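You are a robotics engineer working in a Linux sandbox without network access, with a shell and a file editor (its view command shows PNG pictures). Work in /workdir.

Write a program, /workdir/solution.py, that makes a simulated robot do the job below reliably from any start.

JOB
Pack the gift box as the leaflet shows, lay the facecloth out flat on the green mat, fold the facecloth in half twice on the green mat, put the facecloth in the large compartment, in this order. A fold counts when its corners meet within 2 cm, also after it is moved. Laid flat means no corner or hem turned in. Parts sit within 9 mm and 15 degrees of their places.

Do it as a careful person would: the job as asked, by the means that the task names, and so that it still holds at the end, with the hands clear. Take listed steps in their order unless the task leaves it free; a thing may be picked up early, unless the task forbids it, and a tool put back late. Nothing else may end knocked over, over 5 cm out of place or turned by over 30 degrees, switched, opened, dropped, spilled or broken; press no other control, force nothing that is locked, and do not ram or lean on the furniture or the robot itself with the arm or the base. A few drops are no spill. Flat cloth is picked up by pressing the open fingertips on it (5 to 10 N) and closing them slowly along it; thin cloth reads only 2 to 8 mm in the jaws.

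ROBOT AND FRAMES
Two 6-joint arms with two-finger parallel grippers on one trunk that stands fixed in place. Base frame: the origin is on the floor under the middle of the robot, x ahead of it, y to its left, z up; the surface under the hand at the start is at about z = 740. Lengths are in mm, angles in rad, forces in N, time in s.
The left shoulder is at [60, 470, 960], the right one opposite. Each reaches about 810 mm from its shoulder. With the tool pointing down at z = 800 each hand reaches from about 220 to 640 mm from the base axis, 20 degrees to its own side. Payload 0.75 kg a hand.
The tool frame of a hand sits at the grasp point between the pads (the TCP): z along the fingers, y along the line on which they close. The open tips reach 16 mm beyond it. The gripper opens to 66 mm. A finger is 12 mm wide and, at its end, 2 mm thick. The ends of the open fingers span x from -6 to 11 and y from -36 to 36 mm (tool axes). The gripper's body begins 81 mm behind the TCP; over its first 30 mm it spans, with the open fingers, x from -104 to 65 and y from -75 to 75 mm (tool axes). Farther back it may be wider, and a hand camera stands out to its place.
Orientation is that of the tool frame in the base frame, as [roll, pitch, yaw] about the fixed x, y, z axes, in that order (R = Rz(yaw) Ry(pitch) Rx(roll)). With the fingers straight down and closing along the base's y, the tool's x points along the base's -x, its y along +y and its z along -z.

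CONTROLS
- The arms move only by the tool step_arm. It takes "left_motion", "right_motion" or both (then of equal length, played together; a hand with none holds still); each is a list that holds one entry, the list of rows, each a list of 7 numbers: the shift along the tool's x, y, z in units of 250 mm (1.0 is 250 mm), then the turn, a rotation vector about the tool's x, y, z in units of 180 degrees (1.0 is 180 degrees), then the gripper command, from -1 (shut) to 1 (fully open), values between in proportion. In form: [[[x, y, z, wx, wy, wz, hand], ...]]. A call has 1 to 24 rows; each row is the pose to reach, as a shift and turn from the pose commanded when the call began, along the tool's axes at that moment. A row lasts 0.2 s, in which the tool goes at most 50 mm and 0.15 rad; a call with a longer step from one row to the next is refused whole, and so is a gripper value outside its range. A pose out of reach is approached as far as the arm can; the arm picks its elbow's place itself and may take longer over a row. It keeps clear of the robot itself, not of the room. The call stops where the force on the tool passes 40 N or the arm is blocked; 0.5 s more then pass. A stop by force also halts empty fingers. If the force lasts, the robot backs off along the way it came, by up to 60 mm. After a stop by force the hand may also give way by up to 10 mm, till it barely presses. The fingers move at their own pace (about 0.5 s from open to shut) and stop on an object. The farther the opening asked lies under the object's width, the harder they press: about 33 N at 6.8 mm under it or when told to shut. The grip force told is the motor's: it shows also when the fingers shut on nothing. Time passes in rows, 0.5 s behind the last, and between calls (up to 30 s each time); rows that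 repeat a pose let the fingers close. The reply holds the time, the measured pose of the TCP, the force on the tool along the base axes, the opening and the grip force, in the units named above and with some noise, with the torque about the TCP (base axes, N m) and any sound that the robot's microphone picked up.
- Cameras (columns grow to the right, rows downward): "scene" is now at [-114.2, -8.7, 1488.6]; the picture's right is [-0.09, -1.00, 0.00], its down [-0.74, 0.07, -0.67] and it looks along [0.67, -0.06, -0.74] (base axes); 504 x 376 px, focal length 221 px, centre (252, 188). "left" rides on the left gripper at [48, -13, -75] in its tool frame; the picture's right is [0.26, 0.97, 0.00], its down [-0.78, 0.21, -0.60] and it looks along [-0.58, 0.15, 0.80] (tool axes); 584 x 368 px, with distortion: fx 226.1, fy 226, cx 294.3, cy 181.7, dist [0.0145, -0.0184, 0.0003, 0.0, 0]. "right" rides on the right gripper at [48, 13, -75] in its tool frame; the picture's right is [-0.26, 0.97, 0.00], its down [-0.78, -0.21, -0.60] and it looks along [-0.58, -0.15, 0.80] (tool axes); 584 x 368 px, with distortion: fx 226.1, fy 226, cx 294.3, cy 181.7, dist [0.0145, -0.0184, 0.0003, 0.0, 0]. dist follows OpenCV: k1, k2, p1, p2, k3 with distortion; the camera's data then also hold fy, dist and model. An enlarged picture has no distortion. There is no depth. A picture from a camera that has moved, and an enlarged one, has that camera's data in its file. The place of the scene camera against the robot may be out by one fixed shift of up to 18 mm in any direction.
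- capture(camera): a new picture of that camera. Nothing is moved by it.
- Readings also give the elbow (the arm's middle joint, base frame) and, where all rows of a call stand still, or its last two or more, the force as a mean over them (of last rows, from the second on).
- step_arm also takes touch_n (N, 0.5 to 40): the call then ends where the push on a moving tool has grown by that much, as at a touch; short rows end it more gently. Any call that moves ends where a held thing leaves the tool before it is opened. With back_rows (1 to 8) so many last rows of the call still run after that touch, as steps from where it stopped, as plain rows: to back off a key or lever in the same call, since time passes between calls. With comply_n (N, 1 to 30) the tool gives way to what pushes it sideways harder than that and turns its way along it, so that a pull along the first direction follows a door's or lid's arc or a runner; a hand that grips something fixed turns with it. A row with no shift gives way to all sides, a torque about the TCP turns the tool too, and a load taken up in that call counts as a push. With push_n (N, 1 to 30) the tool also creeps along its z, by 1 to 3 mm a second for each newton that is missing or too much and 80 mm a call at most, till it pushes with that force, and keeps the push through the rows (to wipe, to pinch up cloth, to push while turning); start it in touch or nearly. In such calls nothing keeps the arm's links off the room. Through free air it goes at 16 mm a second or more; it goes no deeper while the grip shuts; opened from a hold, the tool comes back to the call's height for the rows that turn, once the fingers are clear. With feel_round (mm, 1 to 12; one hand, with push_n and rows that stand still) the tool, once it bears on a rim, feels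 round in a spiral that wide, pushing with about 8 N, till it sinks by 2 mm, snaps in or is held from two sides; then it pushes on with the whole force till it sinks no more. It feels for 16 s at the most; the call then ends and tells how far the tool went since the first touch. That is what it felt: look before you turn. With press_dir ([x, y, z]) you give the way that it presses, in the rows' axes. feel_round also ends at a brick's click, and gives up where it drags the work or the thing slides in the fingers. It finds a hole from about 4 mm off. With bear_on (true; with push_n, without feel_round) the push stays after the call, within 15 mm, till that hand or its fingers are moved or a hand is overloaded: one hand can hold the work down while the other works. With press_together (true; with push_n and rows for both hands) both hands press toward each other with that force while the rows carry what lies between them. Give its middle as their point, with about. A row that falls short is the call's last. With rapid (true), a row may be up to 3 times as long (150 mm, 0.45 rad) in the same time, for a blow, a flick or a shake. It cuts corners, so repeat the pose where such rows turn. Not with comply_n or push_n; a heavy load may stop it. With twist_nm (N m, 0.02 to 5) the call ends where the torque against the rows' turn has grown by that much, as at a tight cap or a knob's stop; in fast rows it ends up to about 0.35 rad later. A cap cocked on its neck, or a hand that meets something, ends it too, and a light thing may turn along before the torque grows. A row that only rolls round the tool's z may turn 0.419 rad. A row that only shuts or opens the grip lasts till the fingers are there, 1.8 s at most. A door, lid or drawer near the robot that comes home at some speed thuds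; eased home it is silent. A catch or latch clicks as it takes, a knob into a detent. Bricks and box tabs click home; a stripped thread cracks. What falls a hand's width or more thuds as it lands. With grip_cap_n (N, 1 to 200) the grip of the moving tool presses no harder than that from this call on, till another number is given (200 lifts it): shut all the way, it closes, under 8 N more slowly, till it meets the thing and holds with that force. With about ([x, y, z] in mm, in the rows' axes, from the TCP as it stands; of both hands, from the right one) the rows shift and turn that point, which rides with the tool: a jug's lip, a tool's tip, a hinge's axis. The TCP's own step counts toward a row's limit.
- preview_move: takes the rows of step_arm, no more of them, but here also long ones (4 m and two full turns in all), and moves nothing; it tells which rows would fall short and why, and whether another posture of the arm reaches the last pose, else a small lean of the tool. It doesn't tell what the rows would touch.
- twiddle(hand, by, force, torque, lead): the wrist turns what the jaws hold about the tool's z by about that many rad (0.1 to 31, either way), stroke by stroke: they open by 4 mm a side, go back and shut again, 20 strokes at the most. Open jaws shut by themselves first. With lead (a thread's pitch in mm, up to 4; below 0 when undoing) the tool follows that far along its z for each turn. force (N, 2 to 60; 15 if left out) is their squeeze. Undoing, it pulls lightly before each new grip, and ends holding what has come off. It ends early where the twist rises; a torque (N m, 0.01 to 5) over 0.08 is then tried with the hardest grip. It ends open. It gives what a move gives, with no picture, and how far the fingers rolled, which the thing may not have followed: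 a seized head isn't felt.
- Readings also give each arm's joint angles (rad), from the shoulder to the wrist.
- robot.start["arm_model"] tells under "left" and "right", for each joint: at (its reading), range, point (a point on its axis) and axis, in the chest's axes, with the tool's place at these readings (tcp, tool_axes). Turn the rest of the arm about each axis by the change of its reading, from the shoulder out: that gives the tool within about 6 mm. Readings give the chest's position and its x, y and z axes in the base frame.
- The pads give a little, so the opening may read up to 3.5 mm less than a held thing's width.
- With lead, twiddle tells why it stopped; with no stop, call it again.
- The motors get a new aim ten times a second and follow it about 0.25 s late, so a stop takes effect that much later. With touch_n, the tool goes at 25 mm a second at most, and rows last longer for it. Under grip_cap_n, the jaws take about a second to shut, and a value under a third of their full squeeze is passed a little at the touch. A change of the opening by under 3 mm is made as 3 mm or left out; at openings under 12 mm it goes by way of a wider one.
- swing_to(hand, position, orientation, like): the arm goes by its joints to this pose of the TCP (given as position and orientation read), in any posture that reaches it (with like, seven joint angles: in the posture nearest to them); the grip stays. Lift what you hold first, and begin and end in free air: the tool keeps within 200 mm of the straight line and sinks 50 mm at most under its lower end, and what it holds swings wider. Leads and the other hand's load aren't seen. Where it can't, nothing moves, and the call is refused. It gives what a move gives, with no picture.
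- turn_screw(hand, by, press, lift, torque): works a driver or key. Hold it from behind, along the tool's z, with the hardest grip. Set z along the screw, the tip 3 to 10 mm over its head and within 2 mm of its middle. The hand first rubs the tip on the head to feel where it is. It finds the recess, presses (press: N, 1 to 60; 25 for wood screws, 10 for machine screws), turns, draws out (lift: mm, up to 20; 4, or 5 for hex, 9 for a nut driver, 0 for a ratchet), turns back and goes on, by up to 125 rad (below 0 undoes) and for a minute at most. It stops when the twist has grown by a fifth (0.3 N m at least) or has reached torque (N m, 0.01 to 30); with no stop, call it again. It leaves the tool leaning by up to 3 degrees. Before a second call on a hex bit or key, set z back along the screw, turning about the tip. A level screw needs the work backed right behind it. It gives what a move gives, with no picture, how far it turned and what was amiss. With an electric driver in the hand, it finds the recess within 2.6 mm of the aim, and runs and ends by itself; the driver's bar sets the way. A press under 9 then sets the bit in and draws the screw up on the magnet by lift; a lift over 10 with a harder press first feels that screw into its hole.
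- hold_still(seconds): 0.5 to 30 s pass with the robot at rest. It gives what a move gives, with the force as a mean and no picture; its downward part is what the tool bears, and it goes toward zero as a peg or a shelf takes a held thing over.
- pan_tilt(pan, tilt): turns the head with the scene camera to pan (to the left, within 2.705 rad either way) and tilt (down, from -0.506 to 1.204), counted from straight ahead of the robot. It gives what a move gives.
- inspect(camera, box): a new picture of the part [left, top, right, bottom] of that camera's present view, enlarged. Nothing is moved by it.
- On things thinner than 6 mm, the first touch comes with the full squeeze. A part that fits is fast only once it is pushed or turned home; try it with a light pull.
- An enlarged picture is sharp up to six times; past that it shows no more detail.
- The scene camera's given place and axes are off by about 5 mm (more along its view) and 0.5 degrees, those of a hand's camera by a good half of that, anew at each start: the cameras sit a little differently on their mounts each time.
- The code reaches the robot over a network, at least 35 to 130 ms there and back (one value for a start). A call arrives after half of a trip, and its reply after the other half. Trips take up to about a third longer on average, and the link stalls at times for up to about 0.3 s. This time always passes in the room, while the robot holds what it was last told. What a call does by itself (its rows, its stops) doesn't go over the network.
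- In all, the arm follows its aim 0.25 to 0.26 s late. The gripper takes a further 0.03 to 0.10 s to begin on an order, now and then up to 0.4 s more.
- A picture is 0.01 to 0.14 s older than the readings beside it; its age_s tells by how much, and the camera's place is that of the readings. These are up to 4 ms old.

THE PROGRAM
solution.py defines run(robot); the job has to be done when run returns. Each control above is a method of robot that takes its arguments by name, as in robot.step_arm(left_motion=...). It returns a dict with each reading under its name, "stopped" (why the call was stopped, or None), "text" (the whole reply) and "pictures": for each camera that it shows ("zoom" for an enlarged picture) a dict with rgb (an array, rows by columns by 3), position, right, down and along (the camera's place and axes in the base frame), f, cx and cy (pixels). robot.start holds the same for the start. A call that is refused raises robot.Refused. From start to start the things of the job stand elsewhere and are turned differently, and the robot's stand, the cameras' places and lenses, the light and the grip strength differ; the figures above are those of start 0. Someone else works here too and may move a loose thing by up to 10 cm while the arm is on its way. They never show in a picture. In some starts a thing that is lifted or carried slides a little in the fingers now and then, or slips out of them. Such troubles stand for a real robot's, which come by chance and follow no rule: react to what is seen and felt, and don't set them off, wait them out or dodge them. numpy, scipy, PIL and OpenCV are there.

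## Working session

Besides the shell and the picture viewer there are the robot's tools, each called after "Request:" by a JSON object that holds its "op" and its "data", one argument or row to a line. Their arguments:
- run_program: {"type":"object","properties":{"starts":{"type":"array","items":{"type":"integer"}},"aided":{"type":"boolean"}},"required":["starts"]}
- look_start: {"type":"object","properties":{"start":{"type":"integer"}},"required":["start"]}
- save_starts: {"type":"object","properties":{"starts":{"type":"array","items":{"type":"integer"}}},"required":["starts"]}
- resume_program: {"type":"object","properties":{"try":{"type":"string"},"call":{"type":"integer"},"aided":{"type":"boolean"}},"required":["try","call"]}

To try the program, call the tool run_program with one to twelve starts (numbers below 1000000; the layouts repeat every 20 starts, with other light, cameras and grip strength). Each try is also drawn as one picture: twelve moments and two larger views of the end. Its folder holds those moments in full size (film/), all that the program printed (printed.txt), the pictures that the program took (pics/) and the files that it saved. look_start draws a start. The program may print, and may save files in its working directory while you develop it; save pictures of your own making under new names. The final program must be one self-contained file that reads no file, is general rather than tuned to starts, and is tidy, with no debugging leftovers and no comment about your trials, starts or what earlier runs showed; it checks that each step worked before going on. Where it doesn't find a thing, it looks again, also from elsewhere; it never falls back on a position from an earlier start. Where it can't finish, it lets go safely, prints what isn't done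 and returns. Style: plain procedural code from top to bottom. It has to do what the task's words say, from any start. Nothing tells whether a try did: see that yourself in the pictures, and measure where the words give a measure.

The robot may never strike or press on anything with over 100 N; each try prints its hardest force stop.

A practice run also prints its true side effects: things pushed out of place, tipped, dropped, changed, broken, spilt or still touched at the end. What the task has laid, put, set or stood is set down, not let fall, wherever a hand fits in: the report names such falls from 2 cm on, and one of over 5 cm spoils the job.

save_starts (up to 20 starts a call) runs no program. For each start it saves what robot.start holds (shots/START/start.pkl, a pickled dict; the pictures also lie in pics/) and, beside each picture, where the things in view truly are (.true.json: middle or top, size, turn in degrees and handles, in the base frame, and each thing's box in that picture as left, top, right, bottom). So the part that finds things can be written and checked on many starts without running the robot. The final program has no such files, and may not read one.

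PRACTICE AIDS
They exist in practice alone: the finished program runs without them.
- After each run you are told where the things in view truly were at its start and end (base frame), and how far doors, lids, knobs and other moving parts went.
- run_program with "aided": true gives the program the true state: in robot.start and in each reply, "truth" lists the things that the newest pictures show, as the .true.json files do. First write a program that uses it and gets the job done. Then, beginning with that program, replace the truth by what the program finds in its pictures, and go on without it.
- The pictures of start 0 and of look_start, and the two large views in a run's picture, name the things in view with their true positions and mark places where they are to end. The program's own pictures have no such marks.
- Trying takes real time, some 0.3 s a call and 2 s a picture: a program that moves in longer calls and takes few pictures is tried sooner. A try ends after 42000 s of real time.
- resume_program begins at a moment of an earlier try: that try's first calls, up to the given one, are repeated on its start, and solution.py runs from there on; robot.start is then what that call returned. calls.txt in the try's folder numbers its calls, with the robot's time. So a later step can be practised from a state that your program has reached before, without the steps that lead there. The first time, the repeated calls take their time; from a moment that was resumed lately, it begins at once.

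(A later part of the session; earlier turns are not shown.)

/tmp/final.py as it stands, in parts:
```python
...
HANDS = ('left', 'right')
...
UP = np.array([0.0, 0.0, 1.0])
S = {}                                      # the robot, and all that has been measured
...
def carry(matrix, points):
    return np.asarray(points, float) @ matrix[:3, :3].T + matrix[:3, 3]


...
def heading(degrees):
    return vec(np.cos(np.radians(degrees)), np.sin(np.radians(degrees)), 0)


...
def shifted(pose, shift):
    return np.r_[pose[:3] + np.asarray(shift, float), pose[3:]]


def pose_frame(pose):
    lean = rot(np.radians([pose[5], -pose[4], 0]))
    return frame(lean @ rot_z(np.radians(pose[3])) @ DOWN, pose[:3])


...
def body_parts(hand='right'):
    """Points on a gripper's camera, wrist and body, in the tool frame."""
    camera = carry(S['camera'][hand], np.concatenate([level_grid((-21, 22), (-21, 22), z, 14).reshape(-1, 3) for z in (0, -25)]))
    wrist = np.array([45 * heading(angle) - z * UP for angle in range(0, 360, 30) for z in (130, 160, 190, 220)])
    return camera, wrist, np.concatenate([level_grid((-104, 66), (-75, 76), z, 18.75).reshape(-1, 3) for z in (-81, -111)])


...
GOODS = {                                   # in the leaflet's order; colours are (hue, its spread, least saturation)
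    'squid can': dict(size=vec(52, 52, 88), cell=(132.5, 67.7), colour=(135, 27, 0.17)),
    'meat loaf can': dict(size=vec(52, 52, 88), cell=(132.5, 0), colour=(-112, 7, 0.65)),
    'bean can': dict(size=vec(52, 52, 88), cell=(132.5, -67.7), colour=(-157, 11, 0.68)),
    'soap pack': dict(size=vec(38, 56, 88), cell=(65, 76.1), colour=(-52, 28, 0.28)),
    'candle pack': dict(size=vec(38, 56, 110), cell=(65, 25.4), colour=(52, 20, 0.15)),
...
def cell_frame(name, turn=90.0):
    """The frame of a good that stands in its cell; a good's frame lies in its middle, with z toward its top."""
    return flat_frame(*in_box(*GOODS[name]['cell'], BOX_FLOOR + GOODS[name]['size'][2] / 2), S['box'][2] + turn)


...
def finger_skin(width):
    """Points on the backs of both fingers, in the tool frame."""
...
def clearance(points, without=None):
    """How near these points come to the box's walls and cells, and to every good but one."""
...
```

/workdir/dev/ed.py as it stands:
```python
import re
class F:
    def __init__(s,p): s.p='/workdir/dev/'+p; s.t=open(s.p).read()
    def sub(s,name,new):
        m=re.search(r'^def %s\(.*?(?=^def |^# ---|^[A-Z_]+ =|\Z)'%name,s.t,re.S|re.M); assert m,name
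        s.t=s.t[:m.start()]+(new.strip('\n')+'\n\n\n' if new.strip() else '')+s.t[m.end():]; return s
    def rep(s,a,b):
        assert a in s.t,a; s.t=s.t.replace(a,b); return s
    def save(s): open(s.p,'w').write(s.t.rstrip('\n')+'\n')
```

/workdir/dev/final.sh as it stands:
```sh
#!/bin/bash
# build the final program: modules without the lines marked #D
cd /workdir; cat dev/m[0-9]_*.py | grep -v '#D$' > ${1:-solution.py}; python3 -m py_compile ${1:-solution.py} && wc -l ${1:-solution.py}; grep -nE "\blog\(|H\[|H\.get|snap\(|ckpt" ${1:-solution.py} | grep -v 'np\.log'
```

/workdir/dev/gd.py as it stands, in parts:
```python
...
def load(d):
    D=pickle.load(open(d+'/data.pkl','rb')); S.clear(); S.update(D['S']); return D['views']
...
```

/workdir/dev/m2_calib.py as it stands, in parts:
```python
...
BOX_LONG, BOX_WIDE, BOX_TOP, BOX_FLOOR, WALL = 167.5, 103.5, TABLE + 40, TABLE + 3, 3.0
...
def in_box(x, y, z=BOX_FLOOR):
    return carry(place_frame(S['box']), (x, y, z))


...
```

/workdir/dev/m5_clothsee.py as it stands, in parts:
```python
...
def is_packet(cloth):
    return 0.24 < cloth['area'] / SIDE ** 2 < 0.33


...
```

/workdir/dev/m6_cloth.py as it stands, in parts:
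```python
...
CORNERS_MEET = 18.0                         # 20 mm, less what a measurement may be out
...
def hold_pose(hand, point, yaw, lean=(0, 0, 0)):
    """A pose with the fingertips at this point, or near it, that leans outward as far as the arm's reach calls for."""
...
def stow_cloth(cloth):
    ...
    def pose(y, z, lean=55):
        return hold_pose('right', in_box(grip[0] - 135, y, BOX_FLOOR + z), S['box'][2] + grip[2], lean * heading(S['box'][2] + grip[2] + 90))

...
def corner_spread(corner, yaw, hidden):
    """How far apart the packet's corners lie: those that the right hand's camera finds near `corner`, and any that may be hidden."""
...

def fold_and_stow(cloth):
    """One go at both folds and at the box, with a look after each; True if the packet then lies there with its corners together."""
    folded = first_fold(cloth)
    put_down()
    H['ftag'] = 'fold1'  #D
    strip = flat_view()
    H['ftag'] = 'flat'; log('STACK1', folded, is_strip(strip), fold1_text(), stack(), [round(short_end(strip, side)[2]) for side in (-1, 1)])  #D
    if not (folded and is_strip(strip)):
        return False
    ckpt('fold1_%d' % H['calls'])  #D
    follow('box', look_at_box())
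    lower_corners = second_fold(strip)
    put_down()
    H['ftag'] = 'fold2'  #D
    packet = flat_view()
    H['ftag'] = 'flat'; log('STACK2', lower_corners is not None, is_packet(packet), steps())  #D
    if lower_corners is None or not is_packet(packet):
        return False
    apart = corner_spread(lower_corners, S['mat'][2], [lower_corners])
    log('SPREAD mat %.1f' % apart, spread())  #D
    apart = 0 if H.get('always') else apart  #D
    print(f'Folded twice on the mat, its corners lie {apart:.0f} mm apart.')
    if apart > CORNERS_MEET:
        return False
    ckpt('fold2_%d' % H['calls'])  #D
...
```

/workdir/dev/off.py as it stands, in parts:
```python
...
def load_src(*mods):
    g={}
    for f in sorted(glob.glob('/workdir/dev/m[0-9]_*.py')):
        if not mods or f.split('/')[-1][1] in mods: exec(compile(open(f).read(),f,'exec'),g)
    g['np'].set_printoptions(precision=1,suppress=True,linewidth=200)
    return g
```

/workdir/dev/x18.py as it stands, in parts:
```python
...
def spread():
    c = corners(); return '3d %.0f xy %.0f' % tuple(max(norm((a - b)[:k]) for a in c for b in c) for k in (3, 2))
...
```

View /workdir/v/a.png

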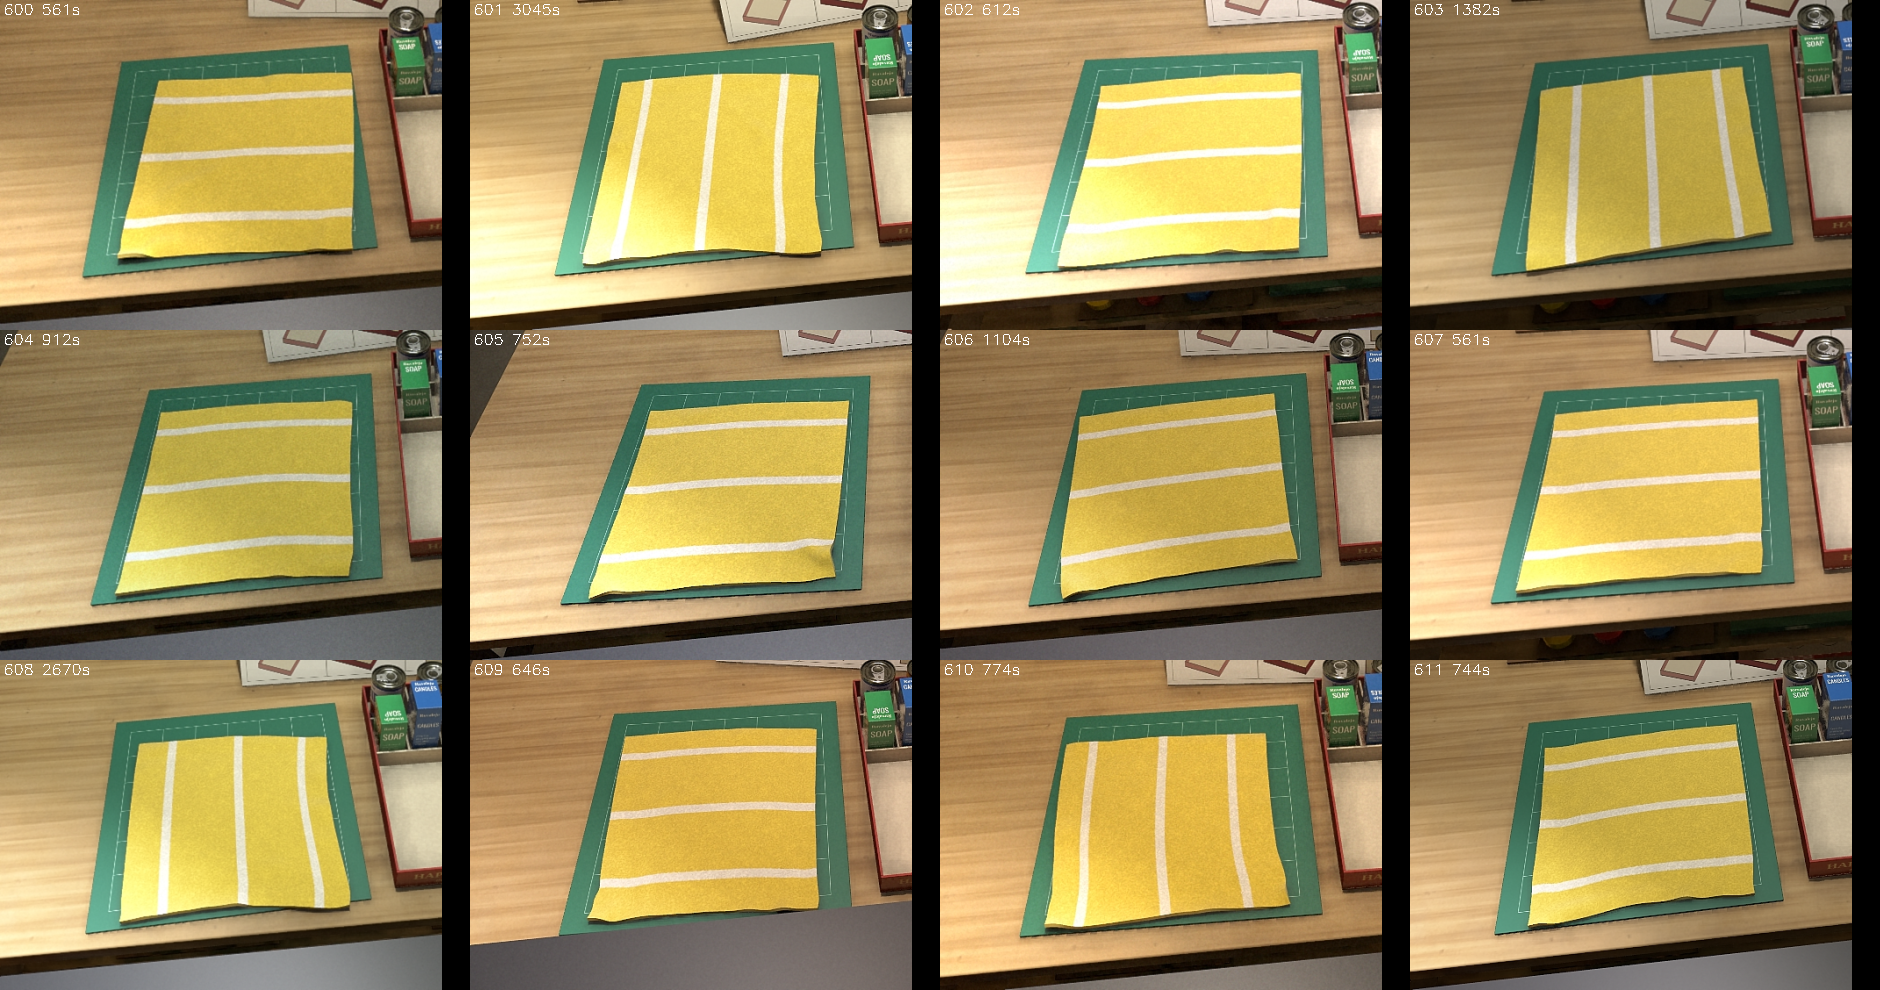

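View /workdir/v/b.png

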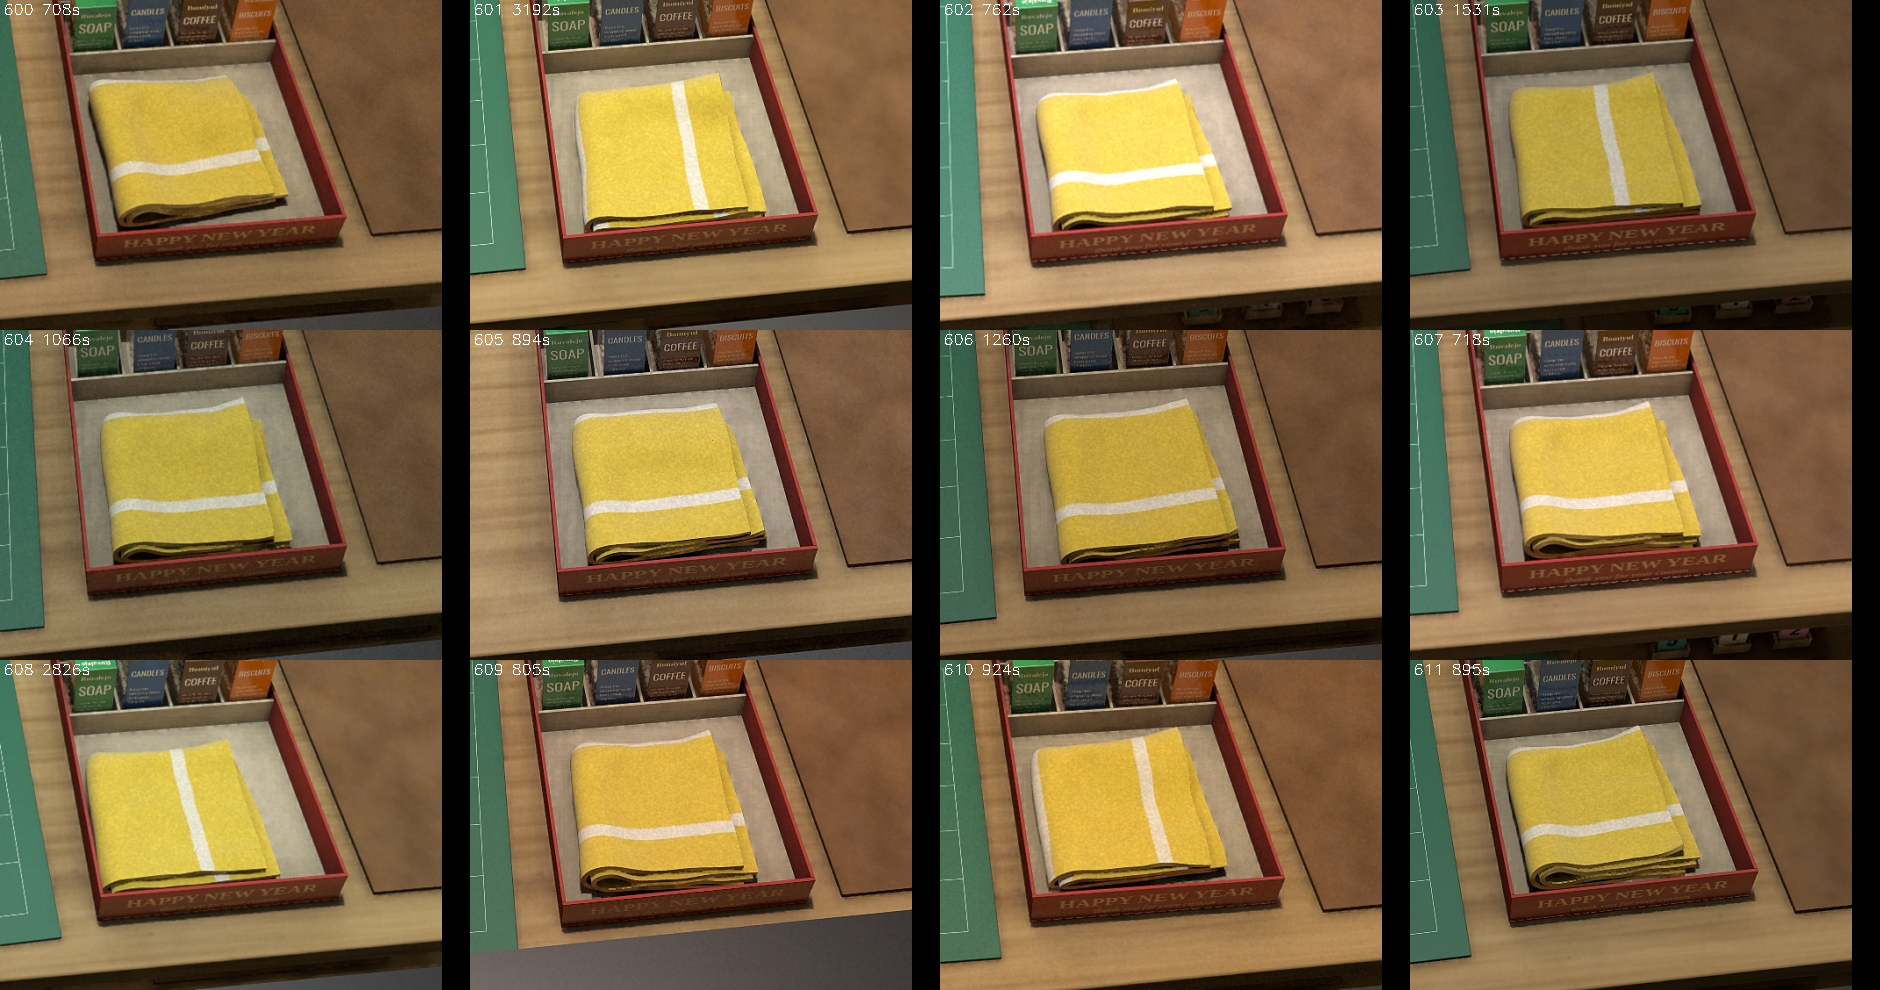

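```bash
cd /workdir/dev; cat off.py | head -40; cat t48.py | head -40
```

```text
# offline helpers
import sys,pickle,glob,types
sys.path.insert(0,'/workdir/dev')
def load_src(*mods):
    g={}
    for f in sorted(glob.glob('/workdir/dev/m[0-9]_*.py')):
        if not mods or f.split('/')[-1][1] in mods: exec(compile(open(f).read(),f,'exec'),g)
    g['np'].set_printoptions(precision=1,suppress=True,linewidth=200)
    return g
from off import *
globals().update(load_src())
np.set_printoptions(precision=0,suppress=True)
for d in [d for r in sys.argv[1].split(',') for d in sorted(glob.glob(f'/workdir/runs/{r}_start*'))]:
    D=pickle.load(open(d+'/data.pkl','rb')); S.update(D['S']); S['skin']={h:np.concatenate(body_parts(h)) for h in HANDS}
    for tag,hand,side,args in (('fold1','left',1,(51,26,60)),('fold2','right',-1,(53,34,50))):
      f2=[v['call'] for v in D['views'] if v['tag']==tag]
      for t in D['tops'] or []:
        if t['call'] in f2 and (is_packet if side<0 else is_strip)(t['cloth']):
            v=[v for v in D['views'] if v['call']==t['call']][0]; S['mat'],S['box']=v['mat'],v['box']
            S['goods']={n:cell_frame(n) for n in GOODS}
            corner,along,_=short_end(t['cloth'],side); inward=side*np.cross(along,UP)
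            way=scoop_way(hand,corner+args[0]*along,inward,*args[1:])
            turn=None if way is None else round(bearing(way)-bearing(inward))
            if side<0:
                ps=[hold_pose('right',in_box(53-135,y,BOX_FLOOR+z),S['box'][2]+(turn or 0),l*heading(S['box'][2]+90+(turn or 0))) for y,z,l in ((60,180,55),(60,135,55),(54,105,55),(24,75,55),(-16,48,55),(-23,27,40),(-27,14,22))]
                print(d.split('start')[1],'R',turn,'clear',[round(clearance(carry(pose_frame(p),S['skin']['right']))) for p in ps[-3:]],'lean',[round(norm(p[4:])) for p in ps],'q4 %.2f'%min(joints_for('right',p)[4] for p in ps))
            elif turn!=0: print(d.split('start')[1],'L',turn)
```

```bash
cd /workdir/dev; cat > t49.py <<'EOF'
from off import *
globals().update(load_src())
np.set_printoptions(precision=0,suppress=True)
import itertools
for d in sorted(glob.glob('/workdir/runs/055_start*'))[:12:2]:
    D=pickle.load(open(d+'/data.pkl','rb')); S.update(D['S']); S['skin']={h:np.concatenate(body_parts(h)) for h in HANDS}
    S['goods']={n:cell_frame(n) for n in GOODS}
    print(d[-8:],S['box'])
    for dx,dy in ((0,0),(5,-6),(8,-8)):
      out=[]
      for g0,turn,deeper in ((53,0,0),(60,0,-6),(53,-6,0),(53,9,0)):
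        ps=[hold_pose('right',in_box(g0-135+dx,y+dy,BOX_FLOOR+z),S['box'][2]+turn,l*heading(S['box'][2]+90+turn)) for y,z,l in ((54,105,55),(24,75,55),(deeper-16,48,55),(deeper-23,27,40),(deeper-27,14,22))]
        def cl(p,w=10):
            return round(min(clearance(carry(pose_frame(p),S['skin']['right'])),99)), round(clearance(carry(pose_frame(p),finger_skin(w))))
        last=shifted(ps[-1],-16*heading(S['box'][2]+90)+12*UP)
        out.append(f"{[cl(p)[0] for p in ps]} f{min(cl(p)[1] for p in ps)} o{cl(last,60)}")
      print('  ',dx,dy,' | '.join(out))
EOF
python3 t49.py
```

```text
5_start1 [ 453. -178.   -0.]
   0 0 [15, 15, 15, 15, 15] f13 o(18, 5) | [8, 8, 11, 8, 8] f12 o(14, 0) | [28, 26, 26, 22, 20] f13 o(25, 4) | [6, -3, 2, 3, 4] f13 o(6, 4)
   5 -6 [10, 10, 12, 10, 10] f12 o(15, 0) | [3, 3, 13, 4, 3] f11 o(16, -1) | [23, 21, 26, 18, 15] f11 o(21, 0) | [0, -8, 0, -1, 0] f11 o(8, 0)
   8 -8 [7, 7, 11, 7, 7] f11 o(15, 0) | [0, 0, 15, 4, 0] f11 o(16, 0) | [20, 18, 25, 17, 12] f11 o(20, 0) | [-1, -9, 2, -4, -3] f11 o(9, 0)
_start12 [ 468. -126.   -2.]
   0 0 [15, 15, 15, 15, 15] f13 o(18, 5) | [8, 8, 11, 8, 8] f12 o(14, 0) | [28, 26, 26, 22, 20] f13 o(25, 4) | [6, -3, 2, 3, 4] f13 o(6, 4)
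   5 -6 [10, 10, 12, 10, 10] f12 o(15, 0) | [3, 3, 13, 4, 3] f11 o(16, -1) | [23, 21, 26, 18, 15] f11 o(21, 0) | [0, -8, 0, -1, 0] f11 o(8, 0)
   8 -8 [7, 7, 11, 7, 7] f11 o(15, 0) | [0, 0, 15, 4, 0] f11 o(16, 0) | [20, 18, 25, 17, 12] f11 o(20, 0) | [-1, -9, 2, -4, -3] f11 o(9, 0)
_start14 [ 453. -225.    0.]
   0 0 [15, 15, 15, 15, 15] f13 o(18, 5) | [8, 8, 11, 8, 8] f12 o(14, 0) | [28, 26, 26, 22, 20] f13 o(25, 4) | [6, -3, 2, 3, 4] f13 o(6, 4)
   5 -6 [10, 10, 12, 10, 10] f12 o(15, 0) | [3, 3, 13, 4, 3] f11 o(16, -1) | [23, 21, 26, 18, 15] f11 o(21, 0) | [0, -8, 0, -1, 0] f11 o(8, 0)
   8 -8 [7, 7, 11, 7, 7] f11 o(15, 0) | [0, 0, 15, 4, 0] f11 o(16, 0) | [20, 18, 25, 17, 12] f11 o(20, 0) | [-1, -9, 2, -4, -3] f11 o(9, 0)
_start18 [ 447. -116.    2.]
   0 0 [15, 15, 15, 15, 15] f13 o(18, 5) | [8, 8, 11, 8, 8] f12 o(14, 0) | [28, 26, 26, 22, 20] f13 o(25, 4) | [6, -3, 2, 3, 4] f13 o(6, 4)
   5 -6 [10, 10, 12, 10, 10] f12 o(15, 0) | [3, 3, 13, 4, 3] f11 o(16, -1) | [23, 21, 26, 18, 15] f11 o(21, 0) | [0, -8, 0, -1, 0] f11 o(8, 0)
   8 -8 [7, 7, 11, 7, 7] f11 o(15, 0) | [0, 0, 15, 4, 0] f11 o(16, 0) | [20, 18, 25, 17, 12] f11 o(20, 0) | [-1, -9, 2, -4, -3] f11 o(9, 0)
5_start3 [ 498. -178.   -0.]
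   0 0 [15, 15, 15, 15, 15] f13 o(18, 5) | [8, 8, 11, 8, 8] f12 o(14, 0) | [28, 26, 26, 22, 20] f13 o(25, 4) | [6, -3, 2, 3, 4] f13 o(6, 4)
   5 -6 [10, 10, 12, 10, 10] f12 o(15, 0) | [3, 3, 13, 4, 3] f11 o(16, -1) | [23, 21, 26, 18, 15] f11 o(21, 0) | [0, -8, 0, -1, 0] f11 o(8, 0)
   8 -8 [7, 7, 11, 7, 7] f11 o(15, 0) | [0, 0, 15, 4, 0] f11 o(16, 0) | [20, 18, 25, 17, 12] f11 o(20, 0) | [-1, -9, 2, -4, -3] f11 o(9, 0)
5_start5 [ 450. -124.    0.]
   0 0 [15, 15, 15, 15, 15] f13 o(18, 5) | [8, 8, 11, 8, 8] f12 o(14, 0) | [28, 26, 26, 22, 20] f13 o(25, 4) | [6, -3, 2, 3, 4] f13 o(6, 4)
   5 -6 [10, 10, 12, 10, 10] f12 o(15, 0) | [3, 3, 13, 4, 3] f11 o(16, -1) | [23, 21, 26, 18, 15] f11 o(21, 0) | [0, -8, 0, -1, 0] f11 o(8, 0)
   8 -8 [7, 7, 11, 7, 7] f11 o(15, 0) | [0, 0, 15, 4, 0] f11 o(16, 0) | [20, 18, 25, 17, 12] f11 o(20, 0) | [-1, -9, 2, -4, -3] f11 o(9, 0)
```

```bash
cd /workdir; ls runs | grep start8$; ls runs/030_start8/pics | head -30; rm -f v/a.png; python3 - <<'EOF'
import cv2,glob,numpy as np,os
ps=[p for p in sorted(glob.glob('runs/030_start8/pics/*left.png'))][:8]
ims=[cv2.imread(p) for p in ps]
while len(ims)%3: ims.append(np.zeros_like(ims[0]))
cv2.imwrite('v/a.png',np.vstack([np.hstack(ims[i:i+3]) for i in range(0,len(ims),3)]))
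EOF
```

```text
030_start8
000_left.json
000_left.png
000_right.json
000_right.png
000_scene.json
000_scene.png
006_scene.json
006_scene.png
007_zoom.json
007_zoom.png
008_zoom.json
008_zoom.png
009_zoom.json
009_zoom.png
011_left.json
011_left.png
014_left.json
014_left.png
016_left.json
016_left.png
019_left.json
019_left.png
021_left.json
021_left.png
024_left.json
024_left.png
026_left.json
026_left.png
```

View /workdir/v/a.png

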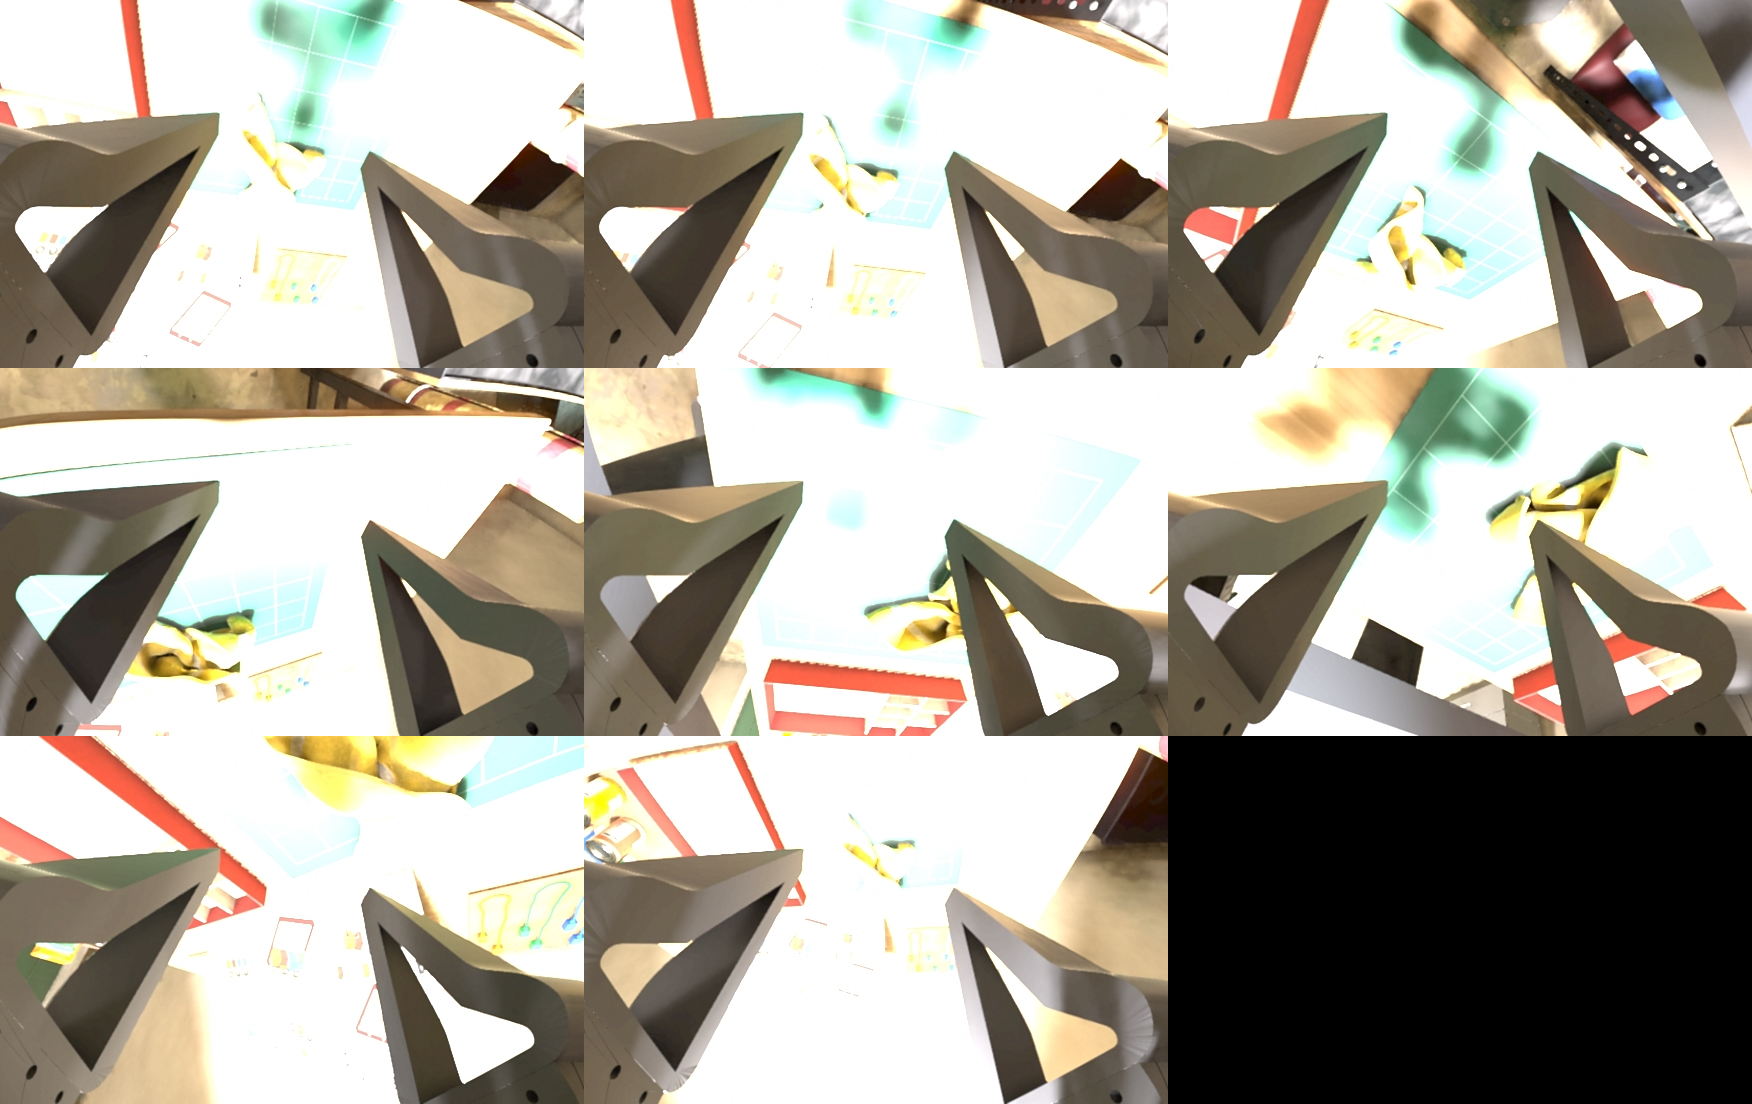

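```bash
cd /workdir/dev; cat > /tmp/e.py <<'EOF'
from ed import F
f=F('m6_cloth.py')
f.rep("return hold_pose('right', in_box(grip[0] - 135, y, BOX_FLOOR + z), S['box'][2] + grip[2], lean * heading(S['box'][2] + grip[2] + 90))",
      "yaw, x = S['box'][2] + grip[2], grip[0] - 135 - max(0, grip[2])\n        return hold_pose('right', in_box(x, y, BOX_FLOOR + z), yaw, lean * heading(yaw + 90))")
f.rep('''def fold_and_stow(cloth):''','''def corners_meet(where, corner, yaw, hidden=()):
    """Measure the packet's corners, tell the result, and say whether it is good enough."""
    apart = corner_spread(corner, yaw, hidden)
    log('SPREAD', where, '%.1f' % apart, spread())  #D
    print(f'{where}, the corners of the folded facecloth', f'lie {apart:.0f} mm apart.' if apart < np.inf else 'cannot be made out.')
    return apart <= CORNERS_MEET


def fold_and_stow(cloth):''')
a=f.s.index("    if lower_corners is None or not is_packet(packet):") if hasattr(f,'s') else None
print(a, [k for k in vars(f)])
f.save()
EOF
PYTHONPATH=. python3 /tmp/e.py; sed -n '/^def fold_and_stow/,$p' m6_cloth.py
```

```text
None ['p', 't']
def fold_and_stow(cloth):
    """One go at both folds and at the box, with a look after each; True if the packet then lies there with its corners together."""
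    folded = first_fold(cloth)
    put_down()
    H['ftag'] = 'fold1'  #D
    strip = flat_view()
    H['ftag'] = 'flat'; log('STACK1', folded, is_strip(strip), fold1_text(), stack(), [round(short_end(strip, side)[2]) for side in (-1, 1)])  #D
    if not (folded and is_strip(strip)):
        return False
    ckpt('fold1_%d' % H['calls'])  #D
    follow('box', look_at_box())
    lower_corners = second_fold(strip)
    put_down()
    H['ftag'] = 'fold2'  #D
    packet = flat_view()
    H['ftag'] = 'flat'; log('STACK2', lower_corners is not None, is_packet(packet), steps())  #D
    if lower_corners is None or not is_packet(packet):
        return False
    apart = corner_spread(lower_corners, S['mat'][2], [lower_corners])
    log('SPREAD mat %.1f' % apart, spread())  #D
    apart = 0 if H.get('always') else apart  #D
    print(f'Folded twice on the mat, its corners lie {apart:.0f} mm apart.')
    if apart > CORNERS_MEET:
        return False
    ckpt('fold2_%d' % H['calls'])  #D
    follow('box', look_at_box())
    stowed = stow_cloth(flat_view())
    put_down()
    H['tag'] = 'stowed'  #D
    if not (stowed and follow('box', look_at_box()) and lies_in_compartment()):
        H['tag'] = None; log('STACK3', False, steps())  #D
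        return False
    H['tag'] = None; log('STACK3', True, steps())  #D
    apart = corner_spread(in_box(-135, -58), S['box'][2], [])
    log('SPREAD box %.1f' % apart, spread())  #D
    print(f'In the box, its corners lie {apart:.0f} mm apart.')
    return apart <= CORNERS_MEET
```

```bash
cd /workdir/dev; cat > /tmp/e.py <<'EOF'
from ed import F
f=F('m6_cloth.py')
f.rep('''    if lower_corners is None or not is_packet(packet):
        return False
    apart = corner_spread(lower_corners, S['mat'][2], [lower_corners])
    log('SPREAD mat %.1f' % apart, spread())  #D
    apart = 0 if H.get('always') else apart  #D
    print(f'Folded twice on the mat, its corners lie {apart:.0f} mm apart.')
    if apart > CORNERS_MEET:
        return False
''','''    if lower_corners is None or not is_packet(packet) or not corners_meet('On the mat', lower_corners, S['mat'][2], [lower_corners]):
        return False
''')
f.rep('''    apart = corner_spread(in_box(-135, -58), S['box'][2], [])
    log('SPREAD box %.1f' % apart, spread())  #D
    print(f'In the box, its corners lie {apart:.0f} mm apart.')
    return apart <= CORNERS_MEET''','''    return corners_meet('In the box', in_box(-135, -58), S['box'][2])''')
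f.rep('''    print(f'{where}, the corners of the folded facecloth', f'lie {apart:.0f} mm apart.' if apart < np.inf else 'cannot be made out.')''',
'''    print(f'{where}, its corners', f'lie {apart:.0f} mm apart.' if apart < np.inf else 'cannot be made out.')''')
f.save()
EOF
PYTHONPATH=. python3 /tmp/e.py; cd ..; dev/final.sh; python3 /tmp/unused.py; cp solution.py dev/final_v2.py; diff dev/final_v1.py solution.py
```

```text
2253 solution.py
485:    """log(green / red): high on the mat, near zero on wood and cloth, low on the red box."""
1335:    """log(green / red) and log(blue / green), counted from what this camera makes of the mat."""
unused globals []
dups []
longest 154
2151c2151,2152
<         return hold_pose('right', in_box(grip[0] - 135, y, BOX_FLOOR + z), S['box'][2] + grip[2], lean * heading(S['box'][2] + grip[2] + 90))
---
>         yaw, x = S['box'][2] + grip[2], grip[0] - 135 - max(0, grip[2])
>         return hold_pose('right', in_box(x, y, BOX_FLOOR + z), yaw, lean * heading(yaw + 90))
2183a2185,2191
> def corners_meet(where, corner, yaw, hidden=()):
>     """Measure the packet's corners, tell the result, and say whether it is good enough."""
>     apart = corner_spread(corner, yaw, hidden)
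>     print(f'{where}, its corners', f'lie {apart:.0f} mm apart.' if apart < np.inf else 'cannot be made out.')
>     return apart <= CORNERS_MEET
> 
> 
2195,2199c2203
<     if lower_corners is None or not is_packet(packet):
<         return False
<     apart = corner_spread(lower_corners, S['mat'][2], [lower_corners])
<     print(f'Folded twice on the mat, its corners lie {apart:.0f} mm apart.')
<     if apart > CORNERS_MEET:
---
>     if lower_corners is None or not is_packet(packet) or not corners_meet('On the mat', lower_corners, S['mat'][2], [lower_corners]):
2206,2208c2210
<     apart = corner_spread(in_box(-135, -58), S['box'][2], [])
<     print(f'In the box, its corners lie {apart:.0f} mm apart.')
<     return apart <= CORNERS_MEET
---
>     return corners_meet('In the box', in_box(-135, -58), S['box'][2])
```

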